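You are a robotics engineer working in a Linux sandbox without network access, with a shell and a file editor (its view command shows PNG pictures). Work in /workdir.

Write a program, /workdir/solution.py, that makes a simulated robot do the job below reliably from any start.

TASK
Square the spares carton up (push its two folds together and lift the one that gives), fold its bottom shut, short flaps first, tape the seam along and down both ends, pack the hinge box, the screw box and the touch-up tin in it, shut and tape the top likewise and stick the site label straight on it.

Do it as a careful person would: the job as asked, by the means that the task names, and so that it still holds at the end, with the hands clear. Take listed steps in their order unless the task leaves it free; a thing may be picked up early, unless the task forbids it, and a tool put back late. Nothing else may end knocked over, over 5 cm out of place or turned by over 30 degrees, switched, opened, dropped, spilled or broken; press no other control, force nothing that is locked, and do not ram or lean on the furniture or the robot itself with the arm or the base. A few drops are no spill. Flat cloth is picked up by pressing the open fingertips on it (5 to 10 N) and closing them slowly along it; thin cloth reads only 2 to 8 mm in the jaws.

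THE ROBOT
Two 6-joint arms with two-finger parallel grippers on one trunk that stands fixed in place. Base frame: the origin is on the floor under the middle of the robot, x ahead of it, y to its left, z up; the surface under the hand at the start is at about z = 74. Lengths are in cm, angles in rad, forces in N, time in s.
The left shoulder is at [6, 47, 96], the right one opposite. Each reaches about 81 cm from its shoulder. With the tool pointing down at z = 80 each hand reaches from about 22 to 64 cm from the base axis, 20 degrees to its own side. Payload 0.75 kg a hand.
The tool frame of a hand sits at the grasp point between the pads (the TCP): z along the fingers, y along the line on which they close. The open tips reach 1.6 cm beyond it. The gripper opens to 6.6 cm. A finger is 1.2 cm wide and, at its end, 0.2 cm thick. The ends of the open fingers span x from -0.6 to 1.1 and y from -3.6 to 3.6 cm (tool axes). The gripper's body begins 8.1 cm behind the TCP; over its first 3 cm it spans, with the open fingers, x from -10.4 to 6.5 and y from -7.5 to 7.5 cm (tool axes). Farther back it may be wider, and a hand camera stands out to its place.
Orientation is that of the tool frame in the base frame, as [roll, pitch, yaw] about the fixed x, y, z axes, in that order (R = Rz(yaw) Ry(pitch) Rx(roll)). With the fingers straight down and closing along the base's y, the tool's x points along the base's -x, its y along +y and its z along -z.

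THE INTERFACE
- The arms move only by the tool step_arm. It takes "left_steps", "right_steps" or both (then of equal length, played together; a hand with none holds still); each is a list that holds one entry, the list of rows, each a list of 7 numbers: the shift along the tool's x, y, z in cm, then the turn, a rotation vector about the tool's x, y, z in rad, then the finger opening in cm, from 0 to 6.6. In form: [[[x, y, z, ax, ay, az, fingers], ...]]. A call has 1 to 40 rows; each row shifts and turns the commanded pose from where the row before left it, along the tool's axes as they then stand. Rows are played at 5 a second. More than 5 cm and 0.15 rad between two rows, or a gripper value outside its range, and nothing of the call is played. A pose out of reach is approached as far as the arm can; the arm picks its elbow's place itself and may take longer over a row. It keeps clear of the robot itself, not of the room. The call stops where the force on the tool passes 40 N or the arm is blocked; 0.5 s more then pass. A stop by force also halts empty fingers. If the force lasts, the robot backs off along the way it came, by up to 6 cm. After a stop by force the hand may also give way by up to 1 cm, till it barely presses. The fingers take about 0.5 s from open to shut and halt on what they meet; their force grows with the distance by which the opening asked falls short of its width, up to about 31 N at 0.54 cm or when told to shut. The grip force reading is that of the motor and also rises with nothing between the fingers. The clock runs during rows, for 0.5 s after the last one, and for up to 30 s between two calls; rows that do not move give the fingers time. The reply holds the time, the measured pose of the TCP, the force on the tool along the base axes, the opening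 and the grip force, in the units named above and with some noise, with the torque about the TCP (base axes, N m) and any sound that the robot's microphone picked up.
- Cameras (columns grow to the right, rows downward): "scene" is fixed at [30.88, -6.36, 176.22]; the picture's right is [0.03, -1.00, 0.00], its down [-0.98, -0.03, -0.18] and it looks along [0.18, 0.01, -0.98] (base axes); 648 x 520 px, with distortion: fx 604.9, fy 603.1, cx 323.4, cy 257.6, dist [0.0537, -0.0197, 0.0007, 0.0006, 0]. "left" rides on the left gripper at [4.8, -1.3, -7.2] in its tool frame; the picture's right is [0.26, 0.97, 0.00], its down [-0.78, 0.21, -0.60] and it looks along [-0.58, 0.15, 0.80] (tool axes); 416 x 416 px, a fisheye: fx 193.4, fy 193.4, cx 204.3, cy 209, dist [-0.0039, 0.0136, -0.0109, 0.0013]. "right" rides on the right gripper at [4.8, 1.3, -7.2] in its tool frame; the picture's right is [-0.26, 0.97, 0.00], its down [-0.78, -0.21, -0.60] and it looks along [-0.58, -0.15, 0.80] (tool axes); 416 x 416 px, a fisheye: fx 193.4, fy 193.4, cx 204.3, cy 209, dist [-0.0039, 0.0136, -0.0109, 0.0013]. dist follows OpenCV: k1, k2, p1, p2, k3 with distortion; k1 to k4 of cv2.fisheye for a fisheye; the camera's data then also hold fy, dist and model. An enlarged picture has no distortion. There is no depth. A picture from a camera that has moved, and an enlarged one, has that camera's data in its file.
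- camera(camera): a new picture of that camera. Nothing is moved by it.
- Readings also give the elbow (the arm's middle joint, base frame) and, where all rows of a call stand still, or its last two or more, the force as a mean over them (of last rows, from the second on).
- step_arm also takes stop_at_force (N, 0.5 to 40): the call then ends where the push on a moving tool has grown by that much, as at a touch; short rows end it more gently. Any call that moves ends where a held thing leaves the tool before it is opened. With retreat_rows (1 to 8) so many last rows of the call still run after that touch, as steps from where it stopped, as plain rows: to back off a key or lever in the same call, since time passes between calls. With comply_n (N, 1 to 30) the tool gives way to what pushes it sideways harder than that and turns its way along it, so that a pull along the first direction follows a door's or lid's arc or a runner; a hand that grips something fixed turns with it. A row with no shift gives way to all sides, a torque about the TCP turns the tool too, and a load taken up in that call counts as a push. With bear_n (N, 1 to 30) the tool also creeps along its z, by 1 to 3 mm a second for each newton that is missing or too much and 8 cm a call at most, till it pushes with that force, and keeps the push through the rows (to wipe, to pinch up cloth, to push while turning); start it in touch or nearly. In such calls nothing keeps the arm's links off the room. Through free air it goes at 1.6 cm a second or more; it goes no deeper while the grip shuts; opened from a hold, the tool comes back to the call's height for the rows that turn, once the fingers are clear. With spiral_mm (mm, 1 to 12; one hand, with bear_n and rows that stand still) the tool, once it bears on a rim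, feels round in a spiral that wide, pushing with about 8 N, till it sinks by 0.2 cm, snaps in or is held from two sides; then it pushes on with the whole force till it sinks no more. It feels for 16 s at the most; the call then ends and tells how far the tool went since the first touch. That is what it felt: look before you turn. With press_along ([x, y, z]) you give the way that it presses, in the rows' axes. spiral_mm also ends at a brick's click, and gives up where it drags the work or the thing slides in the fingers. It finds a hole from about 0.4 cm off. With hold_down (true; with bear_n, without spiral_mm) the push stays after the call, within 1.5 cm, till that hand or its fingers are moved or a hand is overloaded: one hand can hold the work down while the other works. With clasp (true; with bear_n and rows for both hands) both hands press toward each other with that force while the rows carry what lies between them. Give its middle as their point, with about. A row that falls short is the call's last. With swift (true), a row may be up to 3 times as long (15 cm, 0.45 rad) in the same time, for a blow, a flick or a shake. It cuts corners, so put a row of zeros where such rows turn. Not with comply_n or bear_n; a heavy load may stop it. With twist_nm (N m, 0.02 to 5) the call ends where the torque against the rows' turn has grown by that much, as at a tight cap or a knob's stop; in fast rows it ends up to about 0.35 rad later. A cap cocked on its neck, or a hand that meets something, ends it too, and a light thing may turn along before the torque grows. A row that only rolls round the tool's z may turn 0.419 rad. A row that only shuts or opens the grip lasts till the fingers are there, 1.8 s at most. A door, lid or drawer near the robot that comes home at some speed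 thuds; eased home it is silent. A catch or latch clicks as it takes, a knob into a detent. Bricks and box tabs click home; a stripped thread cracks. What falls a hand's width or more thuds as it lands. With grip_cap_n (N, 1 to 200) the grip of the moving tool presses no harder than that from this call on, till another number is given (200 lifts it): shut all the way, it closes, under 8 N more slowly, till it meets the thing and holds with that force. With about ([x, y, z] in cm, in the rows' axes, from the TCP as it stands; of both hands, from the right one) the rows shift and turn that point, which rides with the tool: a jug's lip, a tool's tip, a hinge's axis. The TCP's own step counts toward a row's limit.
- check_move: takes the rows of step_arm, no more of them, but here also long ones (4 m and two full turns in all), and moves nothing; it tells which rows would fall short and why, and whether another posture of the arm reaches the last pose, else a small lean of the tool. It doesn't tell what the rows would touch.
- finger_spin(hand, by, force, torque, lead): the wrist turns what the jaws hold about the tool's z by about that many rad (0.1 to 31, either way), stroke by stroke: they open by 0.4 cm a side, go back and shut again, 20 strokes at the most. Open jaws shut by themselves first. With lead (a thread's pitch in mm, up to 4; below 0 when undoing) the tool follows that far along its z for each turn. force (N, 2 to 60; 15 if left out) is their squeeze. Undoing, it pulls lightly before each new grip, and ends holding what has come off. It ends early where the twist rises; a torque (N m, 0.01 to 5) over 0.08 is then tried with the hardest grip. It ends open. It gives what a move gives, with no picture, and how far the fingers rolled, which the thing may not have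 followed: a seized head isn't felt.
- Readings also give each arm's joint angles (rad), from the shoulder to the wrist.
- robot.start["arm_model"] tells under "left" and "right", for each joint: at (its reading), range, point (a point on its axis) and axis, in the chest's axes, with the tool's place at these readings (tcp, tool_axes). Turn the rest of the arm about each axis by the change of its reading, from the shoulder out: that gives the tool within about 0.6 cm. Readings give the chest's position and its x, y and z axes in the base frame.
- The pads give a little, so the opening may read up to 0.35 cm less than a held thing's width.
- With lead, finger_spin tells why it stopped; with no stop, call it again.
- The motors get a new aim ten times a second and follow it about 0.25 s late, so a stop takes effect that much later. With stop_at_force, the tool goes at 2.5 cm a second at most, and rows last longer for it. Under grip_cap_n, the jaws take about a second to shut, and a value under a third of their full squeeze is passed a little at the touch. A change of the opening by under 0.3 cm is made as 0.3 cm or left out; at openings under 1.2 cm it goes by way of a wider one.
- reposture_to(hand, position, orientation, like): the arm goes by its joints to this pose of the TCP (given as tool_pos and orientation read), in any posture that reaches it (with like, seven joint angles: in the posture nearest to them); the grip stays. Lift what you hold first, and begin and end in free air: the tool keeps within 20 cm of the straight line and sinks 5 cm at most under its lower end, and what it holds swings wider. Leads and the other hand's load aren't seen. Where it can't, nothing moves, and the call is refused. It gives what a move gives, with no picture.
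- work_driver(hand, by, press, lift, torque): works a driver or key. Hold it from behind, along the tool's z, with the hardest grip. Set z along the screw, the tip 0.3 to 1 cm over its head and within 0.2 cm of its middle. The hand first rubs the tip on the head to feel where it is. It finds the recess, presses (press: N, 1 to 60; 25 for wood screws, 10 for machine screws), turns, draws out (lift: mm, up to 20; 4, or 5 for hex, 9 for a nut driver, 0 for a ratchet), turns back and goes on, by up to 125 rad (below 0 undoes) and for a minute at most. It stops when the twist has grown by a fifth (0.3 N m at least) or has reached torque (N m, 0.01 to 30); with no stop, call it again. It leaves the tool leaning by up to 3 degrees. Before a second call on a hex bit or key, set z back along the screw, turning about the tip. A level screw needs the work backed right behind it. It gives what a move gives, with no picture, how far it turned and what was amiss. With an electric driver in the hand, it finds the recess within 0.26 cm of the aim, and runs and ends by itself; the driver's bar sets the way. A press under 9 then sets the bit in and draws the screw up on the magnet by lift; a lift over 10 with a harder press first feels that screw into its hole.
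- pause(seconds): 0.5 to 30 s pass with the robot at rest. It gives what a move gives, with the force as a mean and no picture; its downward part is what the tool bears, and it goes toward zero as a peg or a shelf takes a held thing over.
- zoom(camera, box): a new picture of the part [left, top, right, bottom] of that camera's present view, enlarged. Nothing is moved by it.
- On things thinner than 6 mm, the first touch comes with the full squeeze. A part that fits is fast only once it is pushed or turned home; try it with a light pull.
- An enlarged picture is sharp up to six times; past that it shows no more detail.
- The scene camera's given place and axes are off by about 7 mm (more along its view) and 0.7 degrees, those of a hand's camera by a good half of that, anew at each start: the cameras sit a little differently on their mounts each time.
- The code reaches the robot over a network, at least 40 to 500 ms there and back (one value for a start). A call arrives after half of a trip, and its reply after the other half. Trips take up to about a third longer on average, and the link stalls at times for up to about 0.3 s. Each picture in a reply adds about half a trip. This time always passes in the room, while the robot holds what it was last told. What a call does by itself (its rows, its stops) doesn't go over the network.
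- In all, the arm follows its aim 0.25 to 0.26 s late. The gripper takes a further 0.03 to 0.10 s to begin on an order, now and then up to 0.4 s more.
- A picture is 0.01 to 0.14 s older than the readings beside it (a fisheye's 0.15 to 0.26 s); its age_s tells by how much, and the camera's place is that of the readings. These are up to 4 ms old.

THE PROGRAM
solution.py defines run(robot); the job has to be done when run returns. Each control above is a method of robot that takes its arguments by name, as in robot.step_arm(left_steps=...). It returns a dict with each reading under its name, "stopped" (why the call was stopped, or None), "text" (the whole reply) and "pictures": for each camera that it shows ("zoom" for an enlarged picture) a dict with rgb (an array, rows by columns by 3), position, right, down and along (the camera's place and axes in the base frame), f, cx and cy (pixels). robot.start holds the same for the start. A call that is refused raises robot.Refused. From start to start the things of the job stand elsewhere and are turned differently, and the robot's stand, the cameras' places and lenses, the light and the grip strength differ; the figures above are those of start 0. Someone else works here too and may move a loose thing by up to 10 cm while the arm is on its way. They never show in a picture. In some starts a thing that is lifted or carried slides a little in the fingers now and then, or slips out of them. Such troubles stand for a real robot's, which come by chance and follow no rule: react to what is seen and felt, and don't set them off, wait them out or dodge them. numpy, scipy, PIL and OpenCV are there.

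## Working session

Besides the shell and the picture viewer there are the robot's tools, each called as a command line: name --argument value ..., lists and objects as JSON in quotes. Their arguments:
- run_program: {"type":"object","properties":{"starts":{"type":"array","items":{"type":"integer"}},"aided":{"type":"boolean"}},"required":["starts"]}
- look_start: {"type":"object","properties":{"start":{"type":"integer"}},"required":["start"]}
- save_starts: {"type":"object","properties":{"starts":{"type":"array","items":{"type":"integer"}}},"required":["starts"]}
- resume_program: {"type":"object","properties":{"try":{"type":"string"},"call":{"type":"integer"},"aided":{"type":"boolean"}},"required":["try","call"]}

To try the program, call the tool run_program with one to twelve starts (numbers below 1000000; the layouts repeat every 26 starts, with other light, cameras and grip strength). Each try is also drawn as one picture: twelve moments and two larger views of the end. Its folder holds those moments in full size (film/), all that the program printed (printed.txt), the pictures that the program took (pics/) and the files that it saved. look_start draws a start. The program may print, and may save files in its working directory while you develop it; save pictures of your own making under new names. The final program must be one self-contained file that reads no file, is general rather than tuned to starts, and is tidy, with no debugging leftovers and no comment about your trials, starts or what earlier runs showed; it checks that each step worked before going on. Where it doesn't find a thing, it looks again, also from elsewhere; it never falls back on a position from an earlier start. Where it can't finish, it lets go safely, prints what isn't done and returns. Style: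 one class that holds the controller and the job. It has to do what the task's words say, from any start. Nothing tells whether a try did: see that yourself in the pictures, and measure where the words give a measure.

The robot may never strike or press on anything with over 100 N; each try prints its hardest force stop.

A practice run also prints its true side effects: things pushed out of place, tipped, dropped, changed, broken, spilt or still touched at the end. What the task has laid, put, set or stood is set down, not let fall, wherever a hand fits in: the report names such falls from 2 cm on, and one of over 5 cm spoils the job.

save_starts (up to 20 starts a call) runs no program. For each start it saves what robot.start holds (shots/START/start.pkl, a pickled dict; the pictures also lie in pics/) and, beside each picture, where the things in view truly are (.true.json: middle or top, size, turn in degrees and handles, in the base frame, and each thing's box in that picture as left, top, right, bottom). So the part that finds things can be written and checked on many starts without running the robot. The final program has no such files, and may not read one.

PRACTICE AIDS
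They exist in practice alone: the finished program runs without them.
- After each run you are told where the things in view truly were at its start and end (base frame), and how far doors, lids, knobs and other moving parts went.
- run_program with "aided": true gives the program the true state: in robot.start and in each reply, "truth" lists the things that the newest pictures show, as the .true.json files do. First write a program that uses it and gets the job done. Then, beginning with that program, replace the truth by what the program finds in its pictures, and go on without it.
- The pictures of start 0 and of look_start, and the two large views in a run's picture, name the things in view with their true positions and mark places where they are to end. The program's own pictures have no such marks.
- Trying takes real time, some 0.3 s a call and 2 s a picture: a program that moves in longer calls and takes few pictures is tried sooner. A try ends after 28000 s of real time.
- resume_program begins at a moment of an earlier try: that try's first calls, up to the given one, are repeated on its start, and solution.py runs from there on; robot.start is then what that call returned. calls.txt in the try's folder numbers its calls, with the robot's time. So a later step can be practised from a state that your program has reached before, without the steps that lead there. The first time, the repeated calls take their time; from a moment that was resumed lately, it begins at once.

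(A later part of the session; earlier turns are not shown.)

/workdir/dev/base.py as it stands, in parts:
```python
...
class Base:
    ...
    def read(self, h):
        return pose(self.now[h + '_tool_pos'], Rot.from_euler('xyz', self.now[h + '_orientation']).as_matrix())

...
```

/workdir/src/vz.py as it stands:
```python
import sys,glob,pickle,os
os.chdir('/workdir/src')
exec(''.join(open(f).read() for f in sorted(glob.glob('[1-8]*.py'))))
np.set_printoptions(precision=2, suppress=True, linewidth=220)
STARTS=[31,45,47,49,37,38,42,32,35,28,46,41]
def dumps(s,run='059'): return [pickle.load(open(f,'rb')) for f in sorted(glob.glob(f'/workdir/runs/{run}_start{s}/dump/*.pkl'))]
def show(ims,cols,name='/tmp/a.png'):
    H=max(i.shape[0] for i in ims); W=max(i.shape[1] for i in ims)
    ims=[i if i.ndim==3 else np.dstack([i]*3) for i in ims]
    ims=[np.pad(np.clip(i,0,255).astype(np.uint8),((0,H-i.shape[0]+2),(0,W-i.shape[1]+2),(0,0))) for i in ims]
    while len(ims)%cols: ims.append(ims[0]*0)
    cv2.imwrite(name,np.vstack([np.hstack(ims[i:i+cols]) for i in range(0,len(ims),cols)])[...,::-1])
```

```bash
cd /workdir/dev; for f in e6 e7 e8 e15 e16 e17 e18 e19 e20 e21 e27 e31; do echo "#### $f"; cat $f.py; done
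```

```text
#### e6
def tilted(h, p, tilt, close):
    """tool pointing down, leaning `tilt` away from the shoulder; jaws close along heading `close`"""
    d=np.r_[(np.asarray(p)-shoulder(h))[:2],0]; d=unit(d)
    return frame_zy(-Z*math.cos(tilt)+d*math.sin(tilt), Rz(close)@X)
def frame_of(b):
    t=b.things['inside']; th=rad(t['yaw']+90)
    u,v=Rz(th)@X,Rz(th)@Y
    O=np.array(t['top'])+4.5*u; O[2]=74
    return O,u,v
def run(robot):
    b=Exp(robot).setup(); b.dq=DQ26; b.begin()
    for n,yaw,to in (('touch-up tin',90,(35,39)),('screw box',-115+180,(43,39)),('hinge box',179,(54,36))):
        c=np.array(b.things[n]['centre']); c[2]=76.4
        R=frame_zy(-Z,Rz(rad(yaw))@X)
        if n=='hinge box': R=frame_zy(-Z,Rz(rad(-1))@X)
        b.goto('left',[pose(c+8*Z,R),pose(c,R)],jaws={'left':6.6}); b.st('at '+n,'l')
        b.grip('left',0,grip_cap_n=15); b.st('grip','l')
        d=np.r_[to,76.5]
        b.goto('left',[pose(c+8*Z,R),pose(d+8*Z,R),pose(d,R)]); b.st('put','l')
        b.grip('left',6.6); b.goto('left',pose(d+12*Z,R))
    b.pic(); b.angles(('hinge box','screw box','touch-up tin'))
    b.save('s0')
    b.move(right=tip_pose([50,-20,79],DOWN),jaws={'right':6.6}); b.st('above','r')
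    b.goto('right',tip_pose([50,-20,75.3],DOWN),speed=4); b.st('press','r')
    b.goto('right',[b.q['right']],wait=6,bear_n=8); b.st('bear','r')
    b.goto('right',tip_pose([39,-16.5,75.3],DOWN),speed=6,bear_n=8); b.st('drag','r')
    b.goto('right',tip_pose([39,-16.5,84],DOWN)); b.st('up','r'); b.pic(); b.angles()
    b.save('s1')
#### e7
def run(robot):
    b=Exp(robot).setup('/workdir/runs/010_start26/s1.pkl')
    b.sent['right']=shifted(b.sent['right'],-1.9*Z)
    aL,aR=rad(20),rad(28)
    O,u,v=frame_of(b)
    P=lambda a,c,w:O+a*u+c*v+w*Z
    def RL(a): return frame_zx(-Z*math.cos(a)-v*math.sin(a), -v)
    def RR(a): return frame_zx(-Z*math.cos(a)+v*math.sin(a), v)
    def left(vv,w,a,uu=0): return tip_pose(P(uu,vv,w),RL(a),(-0.6,0,1.6))
    def right(vv,w,a): return tip_pose(P(0,vv,w),RR(a),(-0.6,0,1.6))
    b.move(left=b.posture('left',left(14,8,aL)),right=b.posture('right',right(-31.5,8,aR)),jaws={'right':4,'left':4})
    b.move(left=left(13.6,2,aL),right=right(-31.5,2,aR))
    b.move(left=left(13.6,-0.6,aL),right=right(-31.5,-0.5,aR),speed=3); b.st('down')
    b.move(left=left(12.6,-0.6,aL,-0.8),right=right(-31.5,1,aR),speed=3); b.st('down')
    for w in (0.3,0.5,0.7,0.9):
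        b.log('--- w',w)
        b.move(right=right(-31,w,aR),speed=3)
        b.move(right=right(-25.5,w,aR),speed=3); b.st('push'); b.pic('right'); b.angles()
        b.move(right=right(-25.5,w+1.5,aR),speed=3); b.st('lift'); b.pic('left'); b.angles()
        if b.things['left wall']['now']>5: break
        b.move(right=[right(-25.5,w,aR),right(-31,w,aR),right(-31,2,aR)],speed=5)
    b.save('s2')
#### e8
def run(robot):
    b=Exp(robot).setup('/workdir/runs/014_start26/s2.pkl')
    O,u,v=frame_of(b)
    P=lambda a,c,w:O+a*u+c*v+w*Z
    def RL(a): return frame_zx(-Z*math.cos(a)-v*math.sin(a), -v)
    def RR(a): return frame_zx(-Z*math.cos(a)+v*math.sin(a), v)
    def left(vv,w,a,uu=0): return tip_pose(P(uu,vv,w),RL(a),(-0.6,0,1.6))
    def right(vv,w,a): return tip_pose(P(0,vv,w),RR(a),(0.6,0,1.6))
    def arc(ph,sq,dn,a):
        f=rad(ph); return right(-12-17*math.cos(f)+sq,0.4+17*math.sin(f)-dn,rad(a))
    b.move(right=arc(12,0.8,0,28),speed=4); b.st('12'); b.pic('right'); b.angles()
    b.move(right=arc(25,0.3,0.3,28),left=left(13.0,-0.2,rad(40)),speed=4); b.st('25'); b.pic('right'); b.angles()
    for ph in (45,60,75,90):
        b.move(right=arc(ph,0.0,0.8,28),speed=5); b.st(f'{ph}'); b.pic('left' if ph%30 else 'right'); b.angles()
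    b.save('s3')
    b.goto('right',shifted(b.aim('right'),-6*v),speed=2); b.st('released'); b.pic(); b.angles()
    b.call('pause',seconds=10); b.pic(); b.angles()
#### e15
def run(robot):
    b=Exp(robot).setup('/workdir/runs/015_start26/s3.pkl')
    def look(tag,cam='right'): b.st(tag,'r'); b.pic(cam); b.angles()
    b.move(right=shifted(b.aim('right'),-0.3*Y),left=shifted(b.aim('left'),2*Y+1*Z),speed=3)
    b.move(left=shifted(b.aim('left'),18*Y-4*X+20*Z)); b.pic()
    O,u,v=frame_of(b)
    def RR(a): return frame_zx(-Z*math.cos(a)+v*math.sin(a), v)
    def arc(ph,a=28,r=16.7,out=0):
        f=rad(ph); n=-math.sin(f)*v-math.cos(f)*Z
        return tip_pose(O+(-12-r*math.cos(f))*v+(0.4+r*math.sin(f))*Z+out*n,RR(rad(a)),(0.6,0,1.6))
    b.move(right=[arc(a) for a in np.linspace(90,120,5)],speed=6); look('over 120')
    b.move(right=[arc(a,out=0.2) for a in np.linspace(120,140,4)],speed=6); look('over 140')
    b.save('s4')
    b.move(right=[arc(a,r=15,out=0.6) for a in np.linspace(135,120,3)],speed=6); look('back 120')
    for a in (105,90,75,60):
        b.move(right=arc(a,r=15,out=0.6,a=45),speed=6); look(f'back {a}')
    b.pic(); b.angles(); b.save('s5')
#### e16
def run(robot):
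    b=Exp(robot).setup('/workdir/runs/023_start26/s5.pkl')
    O,u,v=frame_of(b); O=np.array([45.9,-8.8,74])
    def look(tag,cam='scene'): b.st(tag); b.pic(cam); b.angles()
    C=O+8.7*Z-2*v
    both=lambda C,rho,half,u=u,v=v:{h:clasp_pose(h,C,u,v,rad(rho),half) for h in HANDS}
    def path(*ks): return {h:[k[h] for k in ks] for h in HANDS}
    b.move(right=shifted(b.aim('right'),-3*v+3*Z))
    k=both(C+6*Z,-45,18)
    b.move(**{h:b.posture(h,k[h]) for h in HANDS},jaws={h:6.6 for h in HANDS})
    b.move(**both(C,-45,15))
    b.move(**both(C,-45,12.4),speed=4)
    b.move(push={h:-SIDE[h]*v*10 for h in HANDS}); look('squeezed')
    b.save('s6')
    C2=np.array([41,-9,74.])
    b.move(**both(C+7*Z,-45,12.4),speed=10); look('lifted')
    b.move(**both(C2+18*Z,-20,12.4,X,Y),speed=10); look('turned')
    b.move(**path(both(C2+18*Z,15,12.4,X,Y),both(C2+17*Z,45,12.4,X,Y)),speed=10); look('turned')
    b.save('s7')
    b.move(**both(C2+14.0*Z,45,12.4,X,Y),speed=5); look('down')
    b.move(push={h:0*v for h in HANDS})
    b.move(**both(C2+14*Z,45,16,X,Y),speed=5); look('released')
    b.save('s8')
#### e17
def run(robot):
    b=Exp(robot).setup('/workdir/runs/023_start26/s5.pkl')
    O,u,v=frame_of(b); O=np.array([45.9,-8.8,74])
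    def look(tag,cam='scene'): b.st(tag); b.pic(cam); b.angles()
    W={h:wall_frame(h,O,u,v,76) for h in HANDS}
    G={h:pose(flap_grip(h,W[h],38,-2.5,0)[:3,3],flap_grip(h,wall_frame(h,O,u,v,90),38,-2.5,0)[:3,:3]) for h in HANDS}
    b.move(right=shifted(b.aim('right'),-3*v+8*Z))
    back=lambda T,d:T@pose([0,0,-d])
    b.move(right=shifted(b.aim('right'),-14*X))
    b.move(**{h:b.posture(h,shifted(back(G[h],6),SIDE[h]*6*v+12*Z)) for h in HANDS},jaws={h:3.5 for h in HANDS})
    b.move(**{h:back(G[h],6) for h in HANDS}); look('before','left'); b.pic('right')
    b.move(**G,speed=6)
    b.move(jaws={h:0 for h in HANDS},wait=3); look('pinched')
    b.save('s6')
    def at(x,y,z,th,g,yaw=0): return {h:flap_grip(h,pose([x,y,z],Rz(rad(yaw))@Ry(rad(th))),38,-2.5,g) for h in HANDS}
    def path(*ks): return {h:[k[h] for k in ks] for h in HANDS}
    b.move(**at(45,-7,86,0,-10,-5),speed=5); look('lifted')
    b.move(**path(*[at(42,-2,76+13.7*math.sin(rad(t))+8.9*math.cos(rad(t)),t,-20) for t in (15,30,45)]),speed=10); look('45')
    b.move(**path(*[at(42,-2,76+13.7*math.sin(rad(t))+8.9*math.cos(rad(t)),t,-20) for t in (60,75,90)]),speed=10); look('90')
    b.move(**at(42,-2,87.8,90,-20),speed=4); look('down')
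    b.save('s7')
    b.move(jaws={h:3.0 for h in HANDS},wait=3); look('open')
    b.save('s8')
#### e18
def run(robot):
    b=Exp(robot).setup('/workdir/runs/027_start26/s6.pkl')
    def look(tag,cam='scene'): b.st(tag); b.pic(cam); b.angles()
    def at(x,y,z,th,g,yaw=0,sk=0):
        out={}
        for h in HANDS:
            C=pose([x,y,z],Rz(rad(yaw))@Ry(rad(th))); W=pose([0,SIDE[h]*12,0])
            out[h]=flap_grip(h,C@W@pose([0,0,0],Rx(rad(-sk)))@inv(W),38,-2.5,g)
        return out
    def path(*ks): return {h:[k[h] for k in ks] for h in HANDS}
    b.move(**at(45,-7,86,0,-10,-5),speed=5)
    b.move(**path(*[at(max(37,44-t/7),-2,76+13.7*math.sin(rad(t))+8.9*math.cos(rad(t)),t,-20) for t in (15,30,45,60,75,90)],at(40,-2,89,90,-20)),speed=10); look('90')
    b.move(**at(40,-2,87.8,90,-20),speed=4); look('down')
    b.save('s7')
    b.move(**at(40,-2,87.8,90,-5),speed=4)
    b.move(jaws={h:4.0 for h in HANDS},wait=3); look('open')
    b.save('s8')
#### e19
def run(robot):
    b=Exp(robot).setup('/workdir/runs/028_start26/s8.pkl')
    def look(tag,cam='scene'): b.st(tag); b.pic(cam); b.angles()
    G=lambda C,g=-5:{'left':flap_grip('left',C,38,-2.5,g),'right':flap_grip('right',C,-22,2.5,g,7)}
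    C=stand(40.2,-2.3,-1)
    b.move(right=[flap_grip('right',C,20,-2.5,-5,9.5),flap_grip('right',C,-22,2.5,-5,10.5),G(C)['right']])
    b.move(jaws={h:0 for h in HANDS},wait=3); look('pinched')
    b.move(**path(G(stand(40.2,-2.3,-1,89)),*[G(stand(40.2+2*t,-2.3-9*t,70*t,89)) for t in (0.25,0.5,0.75,1)]),speed=10); look('yawed')
    C=stand(42.2,-11.3,70,87.9)
    b.move(**G(C),speed=4); b.move(jaws={h:3 for h in HANDS},wait=3)
    b.move(**{h:back(b.aim(h),6) for h in HANDS}); look('free')
    b.save('s9')
#### e20
def run(robot):
    b=Exp(robot).setup('/workdir/runs/028_start26/s8.pkl')
    def look(tag,cam='scene'): b.st(tag); b.pic(cam); b.angles()
    C=stand(40.2,-2.3,-1)
    b.move(**{h:flap_grip(h,C,25,-2.5,-20,11.5) for h in HANDS})
    P=lambda g,lean,r=6.5:{h:flap_push(h,C,g,r,lean) for h in HANDS}
    b.move(**{h:b.posture(h,P(-30,35,10)[h]) for h in HANDS},jaws={h:3 for h in HANDS})
    b.move(**P(-20,35)); look('ready')
    b.save('s9')
    b.move(**path(*[P(g,35-g/9) for g in range(0,91,15)]),speed=10); look('90')
    b.move(**path(*[P(g,25) for g in (75,60,45,30)]),speed=8); look('off')
    b.move(**path(*[P(g,25) for g in range(45,121,15)]),speed=10); look('120')
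    b.move(**path(*[P(g,25) for g in (105,90,75,60)]),speed=8); look('off')
    b.move(**path(*[P(g,20) for g in range(75,141,15)]),speed=10); look('135')
    b.move(**path(*[P(g,20) for g in (120,105,90,75,60)]),speed=8); look('off')
    b.save('s10')
#### e21
def run(robot):
    b=Exp(robot).setup('/workdir/runs/030_start26/s10.pkl')
    def look(tag,cam='scene'): b.st(tag); b.pic(cam); b.angles()
    C=stand(40,-2.3,1)
    b.move(**{h:shifted(b.aim(h),SIDE[h]*6*Y+7*Z) for h in HANDS})
    G=lambda C,s=6.5:{'left':long_grip(C,1,35,4,1,s=s),'right':long_grip(C,-1,-10,-4,-1,s=s)}
    b.move(**{h:b.posture(h,back(G(C)[h],6)) for h in HANDS},jaws={h:4 for h in HANDS})
    b.move(**G(C),speed=8)
    b.move(jaws={h:0 for h in HANDS},wait=3); look('pinched')
    b.move(**path(G(stand(40,-2.3,1,89)),*[G(stand(40+2*t,-2.3-9*t,70*t,89)) for t in (0.25,0.5,0.75,1)]),speed=10)
    C=stand(42,-11.3,70,87.9)
    b.move(**G(C),speed=4); b.move(jaws={h:3 for h in HANDS},wait=3)
    b.move(**{h:back(b.aim(h),5) for h in HANDS}); look('free')
    b.save('s11')
    C=stand(42,-11.6,70.5)
    P=lambda g,r=6.5:{'left':long_push(C,1,g,4,r=r),'right':long_push(C,-1,g,-4,r=r)}
    b.move(**{h:b.posture(h,P(-25,11)[h]) for h in HANDS})
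    b.move(**P(-15))
    b.save('s12')
    for g in (15,35,60,88):
        b.move(**path(P(g-10),P(g)),speed=6); look(f'{g}')
    b.save('s13')
#### e27
def run(robot):
    b=Exp(robot).setup('/workdir/runs/031_start26/s11.pkl')
    def look(tag,cam='scene'): b.st(tag); b.log('      grip',b.now['right_grasp_force']); b.zoom_at([42,-10,95],45); b.angles()
    K=rim(41.3,-11.4,70,92.7)
    b.room26(); b.solids['carton']=solid(K@pose([0,0,-5]),[25.6,18.6,27.6])
    b.travel('left',back(end_pinch(K,1,0),6),4)
    b.travel('right',wedge(K,-1.5,10),3.5)
    b.move(left=end_pinch(K,1,0),speed=8); b.grip('left',0,3)
    b.move(right=wedge(K,-1.5,0.3),speed=8)
    b.move(jaws={'right':6.6},wait=4,grip_cap_n=10); look('spread')
    b.save('s12')
    b.move(right=wedge(K,-1.5,-1.5),speed=3); look('half')
    b.move(right=wedge(K,-1.5,-3.0),speed=3); look('down')
    b.move(left=[end_pinch(K,1,g) for g in (10,20,30,40)],push={'left':-5*Z},speed=5); look('40')
    b.save('s13')
    b.move(jaws={'right':3},wait=2); b.move(right=wedge(K,-1.5,11),speed=10); look('out')
    b.move(left=[end_pinch(K,1,g) for g in (50,60,70)],push={'left':-5*Z},speed=5); look('70')
    b.save('s14')
#### e31
def run(robot):
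    b=Exp(robot).setup('/workdir/runs/042_start26/s13b.pkl')
    def look(tag,cam='scene'): b.st(tag); b.zoom_at([44,-11,95],50); b.angles(('red tape gun',))
    K=true_rim(b); c=-K[:3,1]
    b.solids['carton']=solid(K@pose([0,0,-5]),[25.6,18.6,27.6])
    L=lambda g: folder(K,1,g,0,swing=35); R=lambda g: folder(K,-1,g,-1)
    b.travel('left',L(-5),0)
    b.move(left=[L(g) for g in (15,30,45,60,75,90)],right=[R(g) for g in (-20,-10,-3,3,5,5)],speed=6)
    b.move(push={'left':-22*Z})
    b.move(right=[R(g) for g in (20,35,50,65,80,90)],left=b.q['left'],speed=6,
           push={'right':[f*c-v*Z for f,v in ((6,2),(6,4),(5,6),(3,8),(1,9),(0,18))],'left':[-22*Z-f*c for f in (3,3,3,2,0,0)]}); look('front')
    b.move(left=[L(g) for g in (75,60,35,15)],push={'left':0*Z},speed=8)
    b.move(left=[shifted(L(15),4*Z),shifted(holder(K,30,5,4.6),6*Z),holder(K,30,5,4.6)],jaws={'left':4.6}); look('over')
    b.move(left=[holder(K,g,5,4.6) for g in (50,65,80,90)],push={'left':[-f*c-v*Z for f,v in ((1,1),(2,4),(1,8),(0,12))]},speed=6)
    b.move(right=back(b.aim('right'),8),push={'right':0*Z,'left':-26*Z}); look('held')
    b.save('s14')
    K=true_rim(b)
    b.solids['carton']=solid(K@pose([0,0,-9.2]),[24.8,17.8,19])
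    take_gun(b)
    b.travel('right',taper(K,-16,-5,84)); look('gun')
    b.save('s15')
    b.move(right=taper(K,-13.6,-5,84),push={'right':5*K[:3,0]+3.5*Z},speed=4); look('touch')
    b.move(right=taper(K,-13.6,0,84),speed=4); look('up')
    b.move(right=[taper(K,-12.4-1.2*math.cos(t),0.3+1.2*math.sin(t),84) for t in (0.5,1,1.57)]+[taper(K,-5,1.5,84)],
           push={'right':[5*(K[:3,0]*math.cos(t)-Z*math.sin(t))+3.5*Z for t in (0.5,1,1.57)]},speed=4); look('top')
    b.save('s16')
```

```bash
cd /workdir/dev; for f in e28 e30 e34 e35 e36 e37 e38 e39 e40 e41 e42 e43 e44; do echo "#### $f"; cat $f.py; done
```

```text
#### e28
def run(robot):
    b=Exp(robot).setup('/workdir/runs/038_start26/s13.pkl')
    def look(tag,cam='scene'): b.st(tag); b.zoom_at([42,-10,95],50); b.angles(('red tape gun',))
    K=rim(41.3,-11.6,70,92.7)
    b.move(jaws={'right':3},push={'left':-2.5*Z},wait=2); b.move(right=wedge(K,-1.5,11),speed=10)
    b.travel('right',folder(K,-1,-22,0),0)
    b.move(right=[folder(K,-1,g,0) for g in (-10,5,20,35,50)],left=[end_pinch(K,1,g) for g in (40,45,55,65,72)],push={'left':-2.5*Z},speed=6)
    b.move(right=[folder(K,-1,g,0) for g in (65,80,90)],push={'right':-8*Z},speed=6); look('front')
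    b.move(left=end_pinch(K,1,55),push={'left':0*Z},speed=6)
    b.move(left=end_pinch(K,1,40),jaws={'left':4.4},speed=6)
    def hold(g,r=6.5):
        g=rad(g); return straddle(K,6.5,8.7-r*math.sin(g)+0.3*math.cos(g)-4.6,r*math.cos(g)+0.3*math.sin(g),0,45,4.4)
    b.move(left=[back(end_pinch(K,1,40),6),back(hold(25),9),hold(25)]); look('over')
    b.move(left=[hold(g) for g in (40,55,70,90)],speed=6)
    b.move(push={'left':-16*Z}); b.move(right=back(b.aim('right'),8),push={'right':0*Z}); look('held')
    b.save('s14')
    b.solids['carton']=solid(K@pose([0,0,-9.2]),[24.8,17.8,19])
    take_gun(b)
    b.travel('right',taper(K,-16.5,-5,90)); look('gun')
    b.save('s15')
    b.move(right=taper(K,-13.4,-5,90),push={'right':5*K[:3,0]},speed=4); look('touch')
    b.move(right=taper(K,-13.4,-0.5,90),speed=4); look('up')
    b.save('s16')
#### e30
def run(robot):
    b=Exp(robot).setup('/workdir/runs/038_start26/s13.pkl')
    def look(tag,cam='scene'): b.st(tag); b.zoom_at([44,-11,95],50); b.angles(('red tape gun',))
    K=rim(41.3,-11.6,70,92.7)
    b.move(jaws={'right':3},push={'left':-2.5*Z},wait=2); b.move(right=wedge(K,-1.5,11),speed=10)
    b.travel('right',folder(K,-1,-25,1),0)
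    b.move(left=[end_pinch(K,1,g) for g in (55,65,75)],push={'left':-2.5*Z},speed=6)
    b.move(left=[end_pinch(K,1,g) for g in (55,40)],push={'left':0*Z},speed=6)
    b.grip('left',3)
    b.move(left=back(end_pinch(K,1,40),6)); look('let go')
    K=true_rim(b); c=-K[:3,1]
    b.move(left=[back(holder(K,15,3),9),holder(K,15,3)],jaws={'left':0})
    b.move(left=[holder(K,g,3) for g in (30,45,60,75,90)],right=[folder(K,-1,g,1) for g in (-10,-3,3,5,5)],speed=6)
    b.move(push={'left':-22*Z})
    b.move(right=[folder(K,-1,g,1) for g in (20,35,50,65,80,90)],left=b.q['left'],speed=6,
           push={'right':[f*c-v*Z for f,v in ((6,2),(6,4),(5,6),(3,8),(1,9),(0,18))],'left':[-22*Z-f*c for f in (3,3,3,2,0,0)]}); look('front')
    b.move(left=[holder(K,g,3) for g in (75,60,35)],push={'left':0*Z},speed=8)
    b.move(left=holder(K,35,4,4.6),jaws={'left':4.6},wait=1)
    b.move(left=[holder(K,g,4,4.6) for g in (50,65,80,90)],push={'left':[-f*c-v*Z for f,v in ((1,1),(2,4),(1,8),(0,12))]},speed=6)
    b.move(right=back(b.aim('right'),8),push={'right':0*Z,'left':-26*Z}); look('held')
    b.save('s14')
    K=true_rim(b)
    b.solids['carton']=solid(K@pose([0,0,-9.2]),[24.8,17.8,19])
    take_gun(b)
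    b.travel('right',taper(K,-16.5,-5,90)); look('gun')
    b.save('s15')
    b.move(right=taper(K,-13.6,-5,90),push={'right':5*K[:3,0]+3.5*Z},speed=4); look('touch')
    b.move(right=taper(K,-13.6,0,90),speed=4); look('up')
    b.move(right=[taper(K,-12.4-1.2*math.cos(t),0.3+1.2*math.sin(t),90) for t in (0.5,1,1.57)]+[taper(K,-5,1.5,85)],
           push={'right':[5*(K[:3,0]*math.cos(t)-Z*math.sin(t))+3.5*Z for t in (0.5,1,1.57)]},speed=4); look('top')
    b.save('s16')
#### e34
def run(robot):
    b=Exp(robot).setup('/workdir/runs/043_start26/s14.pkl')
    K=true_rim(b)
    b.solids['carton']=solid(K@pose([0,0,-9.2]),[24.8,17.8,19])
    G=pose([50.9,-53.3,76.9],Rz(rad(5)))
    T=G@inv(HGrev(0))
    b.travel('right',shifted(T,10*Z),5.5)
    b.move(right=T,speed=8); b.st('at gun','r')
    b.grip('right',0,grip_cap_n=200); b.st('gripped','r'); b.zoom_at([50,-53,78],40); b.angles(('red tape gun',))
    b.save('g0')
    b.move(right=shifted(T,18*Z),speed=8); b.st('lifted','r'); b.zoom_at([50,-53,88],50); b.log(b.things['red tape gun']); b.pic('right')
    R0=(gun_at(np.zeros(3),rad(34),rim(0,0,70)[:3,0])@inv(HGrev(35)))[:3,:3]
    for z in (106,98):
        for y in (-20,-14,-8,-2):
            W=lambda x: pose(np.array([x,y,z])+20*R0[:,2],R0)
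            Ts=[b.sent['right'],pose([40,-30,110],b.sent['right'][:3,:3]),W(25)]+[W(x) for x in range(16,-13,-2)]
            r=b.robot.check_move(right_steps=[rows_of(Ts)])
            b.log('probe',z,y,r['text'].replace('\n',' | ')[:330])
#### e35
def run(robot):
    b=Exp(robot).setup('/workdir/runs/045_start26/g0.pkl')
    K=true_rim(b); E=K[:3,0]
    def look(tag): b.zoom_at([50,-17,97],40); gunlog0(b,K,tag,True)
    def go(ps,speed=4): b.move(right=[taper0(K,e,z,a) for e,z,a,F in ps],push={'right':[F for e,z,a,F in ps]},speed=speed); gunlog0(b,K,f'a{ps[-1][2]} f{np.linalg.norm(ps[-1][3]):.0f}')
    hold_gun(b)
    b.move(right=shifted(b.aim('right'),15*Z),speed=8); b.zoom_at([50,-53,88],50); gunlog0(b,K,'lifted',True)
    b.travel('right',b.posture('right',taper0(K,-16,-7,90),flip=True)); look('behind'); b.pic('right')
    b.save('g1')
    for z,F in ((-7,3),(-5,5),(-3,7)):
        go([(-13.6,z,90,F*E)]); go([(-13.6,z+2,90,F*E)]); look('wall')
    go([(-16,-1,90,0*E)]); look('off')
    go([(-16,4,84,0*E),(-11.5,3,84,0*E)],8)
    for e,F in ((-11.5,2),(-9,4),(-6.5,6)):
        go([(e,1.5,84,-F*Z)]); go([(e+2.5,1.5,84,-F*Z)]); look('top')
    b.pic('right')
    b.save('g2')
#### e36
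def run(robot):
    b=Exp(robot).setup('/workdir/runs/047_start26/g2.pkl')
    K=true_rim(b); E=K[:3,0]; C=-K[:3,1]
    def look(tag): b.zoom_at([38,-12,95],50); gunlog0(b,K,tag,True); b.angles(); b.tight(tag)
    def go(ps,speed=4): b.move(right=[taper0(K,e,z,a) for e,z,a,F in ps],push={'right':[F for e,z,a,F in ps]},speed=speed); gunlog0(b,K,f'a{ps[-1][2]} f{np.linalg.norm(ps[-1][3]):.0f}')
    b.move(left=shifted(b.aim('left'),3*Z),push={'left':0*Z},speed=6); look('L off')
    P=folder(K,1,90,3,r=2,swing=10)
    b.move(left=[shifted(b.aim('left'),3*Z+5*C),shifted(P,6*Z),P],jaws={'left':0})
    b.move(push={'left':-24*Z}); look('L again')
    go([(4,1.5,65,-4*Z),(12.4,1.5,42,-4*Z)]); look('end')
    b.save('g3')
    A=b.sent['right']
    for y,z in ((0,0),(5,0),(10,0),(0,-8)):
        Ts=[A,shifted(A,np.array([5,y,z-4]))]+[shifted(A,np.array([-x,y,z-4])) for x in range(-3,17,2)]
        b.log('probe',y,z,'wrist',(A[:3,3]-20*A[:3,2]+[5,y,z-4]).round(0),b.robot.check_move(right_steps=[rows_of(Ts)])['text'].replace('\n',' | ')[:250])
    F=5
    go([(12.4+1.2*math.sin(t),0.8+1.2*math.cos(t),35,F*(-E*math.sin(t)-Z*math.cos(t))) for t in (0.5,1,1.57)]+[(13.6,-1,33,-F*E)])
    for z in (-3,-5,-7): go([(13.6,z,32,-F*E)])
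    look('down')
    b.save('g4')
    for a in (38,44,50,56,62): go([(13.6,-7,a,-F*E)])
    look('tipped')
    go([(16,-7,55,0*E)]); go([(16,-3,50,0*E)]); go([(16,4,50,0*E)]); look('off')
#### e37
def run(robot):
    b=Exp(robot).setup('/workdir/runs/048_start26/g3.pkl')
    K=true_rim(b); E=K[:3,0]; C=-K[:3,1]
    def look(tag): b.zoom_at([30,-8,93],34); gunlog0(b,K,tag,True); b.tight(tag)
    def go(ps,speed=4): b.move(right=[taper0(K,e,z,a) for e,z,a,F in ps],push={'right':[F for e,z,a,F in ps]},speed=speed); gunlog0(b,K,f'a{ps[-1][2]} f{np.linalg.norm(ps[-1][3]):.0f}')
    F=5
    go([(14.5,1.5,35,-1*Z),(15,0,30,0*Z)]); go([(13.6,0,28,-F*E)])
    for z in (-1.5,-3,-4.5,-6,-7.5): go([(13.6,z,28,-F*E)])
    look('down')
    b.save('g4')
    for a in (35,41,47,53,59): go([(13.6,-7.5,a,-F*E)])
    look('tipped')
    go([(15.5,-7.5,55,0*E)]); go([(17,-7.5,50,0*E)]); go([(19,-7.5,50,0*E)]); go([(21,-7.5,50,0*E)]);  go([(19,0,50,0*E),(10,6,70,0*E)],8); look('off')
    b.save('g5')
#### e38
def run(robot):
    b=Exp(robot).setup('/workdir/runs/049_start26/g5.pkl')
    K=true_rim(b); E=K[:3,0]; C=-K[:3,1]
    def look(tag): b.st(tag); b.pic(); b.angles(('red tape gun',))
    b.move(push={'left':0*Z}); b.move(left=back(b.aim('left'),7))
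    G=pose([50.9,-53.3,76.9],Rz(rad(5))); T=G@inv(H0)
    b.travel('right',shifted(T,10*Z)); b.move(right=shifted(T,0.3*Z),speed=6); drop_gun(b); b.move(right=T); b.grip('right',5.5); b.move(right=shifted(T,10*Z)); look('gun back'); K=true_rim(b)
    b.solids['gun']=solid(G,[31,13,6])
    b.save('f0')
    B=K@pose([0,0,-6.5]); SG=1
    for h in HANDS: b.travel(h,clasper(h,B,0,35,3),5.5)
    b.move(**{h:clasper(h,B,0,35) for h in HANDS},speed=5); b.move(push={h:-7*SIDE[h]*C for h in HANDS}); look('clasped')
    def at(x,y,yaw,z,rho,t): return {h:clasper(h,rim(x,y,yaw,z),SG*rho,t) for h in HANDS}
    def go(ks,yaw,**k): b.move(**path(*ks),push={h:7*SIDE[h]*rim(0,0,yaw)[:3,1] for h in HANDS},**k)
    go([at(42,-12,64,89,0,35),at(40,-9,80,93,0,35)],80,speed=6); look('lifted')
    go([at(40,-9,80,93,r,35*math.cos(rad(r))) for r in range(15,91,15)],80,speed=10); look('90')
    go([at(40,-9,80,93,r,40*math.cos(rad(r))) for r in range(105,181,15)],80,speed=10); look('180')
    go([at(42,-11,70,84,180,-40),at(42,-11,70,80.5,180,-40)],70,speed=6); look('down')
    b.move(**{h:clasper(h,rim(42,-11,70,80.5),SG*180,-40,3) for h in HANDS},push={h:0*Z for h in HANDS},speed=6); look('free')
    b.save('f1')
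#### e39
def run(robot):
    b=Exp(robot).setup('/workdir/runs/051_start26/f0.pkl')
    K=true_rim(b); E=K[:3,0]; C=-K[:3,1]
    def look(tag): b.st(tag); b.pic(); t=b.things['spares carton']; b.log('      ',t['centre'],t['yaw'],t['tilt'],b.now['time'])
    B=K@pose([0,0,-6])
    for h in HANDS: b.travel(h,clasper(h,B,0,35,3),5.5)
    b.move(**{h:clasper(h,B,0,35,0) for h in HANDS},speed=5)
    B=rim(42,-10,85,86.7); C=-B[:3,1]
    b.move(**{h:clasper(h,B,0,35,0) for h in HANDS},push={h:-3*SIDE[h]*C for h in HANDS},speed=5); look('moved'); b.pic('right')
    b.move(push={h:0*Z for h in HANDS}); b.move(**{h:clasper(h,B,0,35,2) for h in HANDS}); b.save('f2')
    for F,t,xs,jaw in ((10,35,1,0),(10,35,-1,5.5),(10,0,-1,5.5),(10,15,-1,0)):
        at=lambda z,gap=0:{h:shifted(clasper(h,B,0,t,gap,xs),z*Z) for h in HANDS}
        b.move(**{h:b.posture(h,T) for h,T in at(0.5,2).items()},jaws={h:jaw for h in HANDS})
        b.move(**at(0.5),speed=5); b.move(push={h:-F*SIDE[h]*C for h in HANDS}); b.st(f'clasped {F} {t} {xs} {jaw}')
        b.move(**at(3),speed=10); look('lifted'); b.pic('right')
        b.move(**at(0.5),speed=10); b.move(push={h:0*Z for h in HANDS}); b.move(**at(0.5,2))
#### e40
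def run(robot):
    b=Exp(robot).setup('/workdir/runs/053_start26/f2.pkl')
    def look(tag): b.st(tag); b.pic(); t=b.things['spares carton']; b.log('      ',t['centre'],t['yaw'],t['tilt'],b.things['inside']['top'])
    B=rim(43.7,-10.4,84,85.7); C=-B[:3,1]; F=9
    b.move(**{h:clasper(h,B,0,8,2) for h in HANDS})
    b.move(**{h:clasper(h,B,0,8) for h in HANDS},speed=5); b.move(push={h:-F*SIDE[h]*C for h in HANDS}); look('clasped')
    def at(x,y,yaw,z,rho,t,gap=0): return {h:clasper(h,rim(x,y,yaw,z),rho,t,gap) for h in HANDS}
    def go(ks,yaw,**k): b.move(**path(*ks),push={h:F*SIDE[h]*rim(0,0,yaw)[:3,1] for h in HANDS},**k)
    go([at(43.7,-10.4,84,89,0,8),at(40,-10,90,94,0,8)],90,speed=8); look('lifted')
    go([at(40,-10,90,94,r,8*math.cos(rad(r))) for r in range(15,91,15)],90,speed=10); look('90')
    go([at(40,-10,90,94,r,8*math.cos(rad(r))) for r in range(105,181,15)],90,speed=10); look('180')
    go([at(40,-10,90,84,180,-8),at(40,-10,90,81.2,180,-8)],90,speed=6); look('down')
    b.move(push={h:0*Z for h in HANDS}); b.move(**at(40,-10,90,82,180,-12,3),speed=6); look('free')
    b.save('f3')
#### e41
def run(robot):
    b=Exp(robot).setup('/workdir/runs/053_start26/f2.pkl')
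    b.zoom_at([72,-22,82],22); b.zoom_at([61,13,80],18)
    def grab(x,z=81.5,p=20): return pose([x,13,z],frame_zy(X*math.cos(rad(p))-Z*math.sin(rad(p)),Z*UP))
    UP=1
    b.solids['carton']=solid(rim(44.7,-10.5,84,83.4),[24.8,17.8,19])
    b.travel('left',back(grab(55.9),7),3); b.pic('left'); b.log(b.things['site label'],b.q['left'])
    b.move(left=grab(55.9),speed=5); b.st('at','l'); b.pic('left')
    b.grip('left',0,3); b.st('shut','l'); b.pic('left'); b.save('l0')
    for d,z in ((2,0.5),(5,1),(9,2),(13,4),(13,10)):
        b.move(left=grab(55.9-d,81.5+z),speed=5); b.st(f'pull {d}','l'); b.zoom_at([55,13,82],26); b.log(b.things['site label'])
    b.pic('left'); b.save('l1')
#### e42
def run(robot):
    b=Exp(robot).setup('/workdir/runs/053_start26/f2.pkl')
    def grab(x,z=81.5,p=20): return pose([x,13,z],frame_zy(X*math.cos(rad(p))-Z*math.sin(rad(p)),Z))
    b.solids['carton']=solid(rim(44.7,-10.5,84,83.4),[24.8,17.8,19])
    b.travel('left',back(grab(54.8,82.0),7),3)
    b.move(left=grab(54.8,82.0),speed=5); b.st('at','l'); b.pic('left')
    b.grip('left',0,3); b.st('shut','l'); b.pic('left'); b.save('l0')
    if b.now['left_gripper_width']>0.4: return
    for d,z in ((2,0.3),(5,0.5),(9,1),(13,2),(13,14)):
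        b.move(left=grab(54.8-d,82.0+z),speed=5); b.st(f'pull {d}','l'); b.zoom_at([54,13,82],26); b.log(b.things['site label'],b.things['label feeder'])
        if d==13: b.pic('left')
    b.save('l1')
#### e43
def run(robot):
    b=Exp(robot).setup('/workdir/runs/056_start26/l1.pkl')
    K=rim(44.7,-10.5,84,92.9)
    def lay(e,z,p=20,c=4.2): return K@pose([e,-c,z],frame_zy(-X*math.cos(rad(p))-Z*math.sin(rad(p)),Z))
    def see(tag):
        b.st(tag,'l'); b.zoom_at([45,-8,93],26); t=b.things['site label']; P=app(inv(K),t['centre'])
        b.log('   label e,c,z',(P*[1,-1,1]).round(1),t['yaw'],t['tilt'],t['foot_top_z'],'carton',b.things['inside']['top'],b.things['inside']['yaw'])
    b.move(left=[shifted(b.aim('left'),8*Z),lay(3.9,10)])
    b.move(left=lay(3.9,7),speed=5); see('over')
    for e,z in ((3.9,5.5),(4.9,3.5),(5.5,1.2)):
        b.move(left=lay(e,z),speed=3); see(f'lay {z}')
    b.pic('left'); b.save('l2')
    b.move(left=lay(5.5,1.9),jaws={'left':1.6},wait=2); see('open'); b.pic('left')
    b.move(left=lay(8.5,2.0),speed=3); see('back 3'); b.pic('left')
    b.move(left=lay(13,4),speed=5); see('back 8'); b.pic('left'); b.save('l3')
#### e44
def run(robot):
    b=Exp(robot).setup('/workdir/runs/057_start26/l2.pkl')
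    K=rim(44.7,-10.5,84,92.9)
    def lay(e,z,p=20,c=4.2): return K@pose([e,-c,z],frame_zy(-X*math.cos(rad(p))-Z*math.sin(rad(p)),Z))
    def dab(e,z,c=4.3,l=25): return K@tip_pose([e,-c,z],frame_zx(-Z*math.cos(rad(l))-Y*math.sin(rad(l)),Y))
    def see(tag):
        b.st(tag,'lr'); b.zoom_at([45,-8,93],26); t=b.things['site label']; P=app(inv(K),t['centre'])
        b.log('   label e,c,z',(P*[1,-1,1]).round(1),t['yaw'],t['tilt'],t['foot_top_z'],'carton',b.things['inside']['top'],b.things['inside']['yaw'])
    b.travel('right',dab(-4,6),0)
    for e in (-4,-1.5,1):
        b.move(right=dab(e,1.5),speed=8,push={'right':0*Z})
        b.move(right=[dab(e,0.2)]*2,speed=3,push={'right':[0*Z,-8*Z]},wait=1); see(f'dab {e}')
        if e<1: b.move(right=dab(e,1.5),speed=5,push={'right':0*Z})
    b.save('l4')
    b.move(left=lay(5.5,1.8),jaws={'left':1.4},wait=2); see('open')
    for e in (6.5,7.5,9):
        b.move(left=lay(e,1.8),speed=2); see(f'back {e}')
    b.move(left=lay(14,4),speed=5); see('back 8'); b.pic('left')
    b.move(right=dab(1,1.5),speed=5,push={'right':0*Z}); b.move(right=dab(4.2,2.5)); b.move(right=[dab(4.2,0.2)]*2,speed=3,push={'right':[0*Z,-8*Z]},wait=1); see('dab near')
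    b.move(right=dab(4.2,1.5),speed=5,push={'right':0*Z}); b.move(right=dab(4,12,c=-8)); see('off');b.pic('left'); b.save('l5')
```

```bash
cd /workdir/src; cat > /tmp/v1.py <<'E'
exec(open('/workdir/src/vz.py').read())
show([dumps(s)[0]['pic']['rgb'] for s in STARTS[:6]],3)
d=dumps(31)
for x in d: print(x['src'], x['calls'], x['pic'].get('age_s'), x['pic']['rgb'].shape, end=' | ')
print()
print({k:v for k,v in d[0]['pic'].items() if k!='rgb'})
for n,t in d[-1]['things'].items(): print(n,{k:v for k,v in t.items() if k not in('name','box')})
E
python3 /tmp/v1.py
```

```text
scene 5 0.023 (520, 648, 3) | right 7 0.241 (416, 416, 3) | right 9 0.229 (416, 416, 3) | right 11 0.241 (416, 416, 3) | right 13 0.25 (416, 416, 3) | right 15 0.238 (416, 416, 3) | right 17 0.237 (416, 416, 3) | right 19 0.257 (416, 416, 3) | right 21 0.239 (416, 416, 3) | right 23 0.255 (416, 416, 3) | right 25 0.256 (416, 416, 3) | right 28 0.24 (416, 416, 3) | left 32 0.183 (416, 416, 3) | left 34 0.169 (416, 416, 3) | left 36 0.171 (416, 416, 3) | left 38 0.183 (416, 416, 3) | left 40 0.153 (416, 416, 3) | left 42 0.156 (416, 416, 3) | left 44 0.168 (416, 416, 3) | left 46 0.171 (416, 416, 3) | left 48 0.165 (416, 416, 3) | left 50 0.182 (416, 416, 3) | left 52 0.157 (416, 416, 3) | left 55 0.152 (416, 416, 3) | left 59 0.162 (416, 416, 3) | left 63 0.179 (416, 416, 3) | left 66 0.161 (416, 416, 3) | scene 68 0.032 (520, 648, 3) | scene 69 0.04 (520, 648, 3) | scene 70 0.034 (520, 648, 3) | scene 71 0.026 (520, 648, 3) | 
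{'position': array([ 21.24,  -7.56, 177.6 ]), 'right': array([-0.36, -0.93,  0.  ]), 'down': array([-0.92,  0.35, -0.19]), 'along': array([ 0.18, -0.07, -0.98]), 'f': 616.9, 'cx': 323.4, 'cy': 257.6, 'fy': 615.1, 'dist': array([ 0.05, -0.02,  0.  ,  0.  ,  0.  ]), 'model': 'radial', 'age_s': 0.023}
spares carton {'centre': [37.1, -19.2, 74.2], 'size': [24.0, 10.1, 0.4], 'yaw': -88.0, 'tilt': 0, 'foot_top_z': [74.0, 74.3], 'call': 70}
hinge box {'centre': [44.0, 6.7, 75.8], 'size': [11.5, 5.2, 3.6], 'yaw': -87.0, 'tilt': 0, 'foot_top_z': [74.0, 77.6], 'call': 71}
inside {'top': [32.7, -19.3, 82.8], 'size': [22.8, 15.8], 'yaw': -88.0, 'call': 71}
screw box {'centre': [33.9, 4.1, 75.9], 'size': [4.8, 7.2, 3.8], 'yaw': -132.0, 'tilt': 0, 'foot_top_z': [74.0, 77.8], 'call': 71}
touch-up tin {'centre': [36.5, 21.0, 76.0], 'size': [5.1, 5.1, 4.0], 'yaw': 161.0, 'tilt': 0, 'foot_top_z': [74.0, 78.0], 'call': 71}
site label {'centre': [52.0, 13.2, 81.5], 'size': [7.6, 11.4, 0.0], 'yaw': -87.0, 'tilt': 0, 'foot_top_z': [81.4, 81.6], 'call': 71}
left wall {'centre': [37.0, -15.6, 74.9], 'moves': 'turns', 'axis': [-1.0, -0.03, 0.0], 'pivot': [37.3, -24.1, 75.0], 'now': 2.0, 'shut_open': [90.0, 0.0], 'call': 66}
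left top flap {'centre': [46.0, -15.3, 74.9], 'handles': [[49.5, -15.2, 74.9]], 'moves': 'turns', 'axis': [-0.03, 1.0, -0.03], 'pivot': [41.7, -15.5, 74.9], 'now': 0.0, 'shut_open': [90.0, 0.0], 'call': 66}
left bottom flap {'centre': [28.0, -15.9, 74.9], 'handles': [[24.6, -18.8, 75.0]], 'moves': 'turns', 'axis': [0.03, -1.0, 0.03], 'pivot': [32.3, -15.8, 74.9], 'now': 0.0, 'shut_open': [90.0, 0.0], 'call': 66}
front top flap {'centre': [46.5, -18.8, 74.2], 'handles': [[50.0, -18.7, 74.2]], 'moves': 'turns', 'axis': [0.03, -1.0, 0.0], 'pivot': [42.2, -19.0, 74.2], 'now': 0.0, 'shut_open': [90.0, 0.0], 'call': 66}
front bottom flap {'centre': [27.7, -19.5, 74.2], 'handles': [[24.1, -15.7, 74.2]], 'moves': 'turns', 'axis': [-0.03, 1.0, 0.0], 'pivot': [32.1, -19.3, 74.2], 'now': 0.0, 'shut_open': [90.0, 0.0], 'call': 66}
back wall {'centre': [37.7, -36.1, 75.2], 'moves': 'turns', 'axis': [-1.0, -0.03, 0.0], 'pivot': [38.1, -48.1, 75.0], 'now': 178.0, 'shut_open': [90.0, 0.0], 'call': 71}
label feeder {'centre': [54.6, 13.3, 77.7], 'size': [12.0, 11.8, 7.5], 'yaw': -87.0, 'tilt': 0, 'foot_top_z': [74.0, 81.5], 'call': 66}
back top flap {'centre': [47.1, -35.8, 75.2], 'handles': [[50.6, -35.7, 75.2]], 'moves': 'turns', 'axis': [-0.03, 1.0, 0.0], 'pivot': [42.8, -36.0, 75.2], 'now': 0.0, 'shut_open': [90.0, 0.0], 'call': 71}
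back bottom flap {'centre': [28.3, -36.4, 75.2], 'handles': [[25.0, -40.5, 75.2]], 'moves': 'turns', 'axis': [0.03, -1.0, 0.0], 'pivot': [32.6, -36.3, 75.2], 'now': 0.0, 'shut_open': [90.0, 0.0], 'call': 71}
carton leaflet {'centre': [72.6, -13.4, 87.3], 'size': [42.0, 19.3, 26.5], 'yaw': -91.0, 'tilt': 0, 'foot_top_z': [74.0, 100.5], 'call': 66}
red tape gun {'centre': [52.2, -57.2, 76.9], 'size': [30.7, 12.5, 5.8], 'yaw': 18.0, 'tilt': 0, 'foot_top_z': [74.0, 79.8], 'handles': [[43.8, -61.8, 76.9]], 'call': 71}
right top flap {'centre': [46.8, -39.3, 74.5], 'handles': [[50.3, -39.2, 74.5]], 'moves': 'turns', 'axis': [0.03, -1.0, 0.03], 'pivot': [42.5, -39.5, 74.5], 'now': -0.0, 'shut_open': [90.0, 0.0], 'call': 71}
right wall {'centre': [37.8, -39.7, 74.5], 'moves': 'turns', 'axis': [-1.0, -0.03, 0.0], 'pivot': [37.5, -31.1, 74.3], 'now': 2.0, 'shut_open': [90.0, 0.0], 'call': 71}
```

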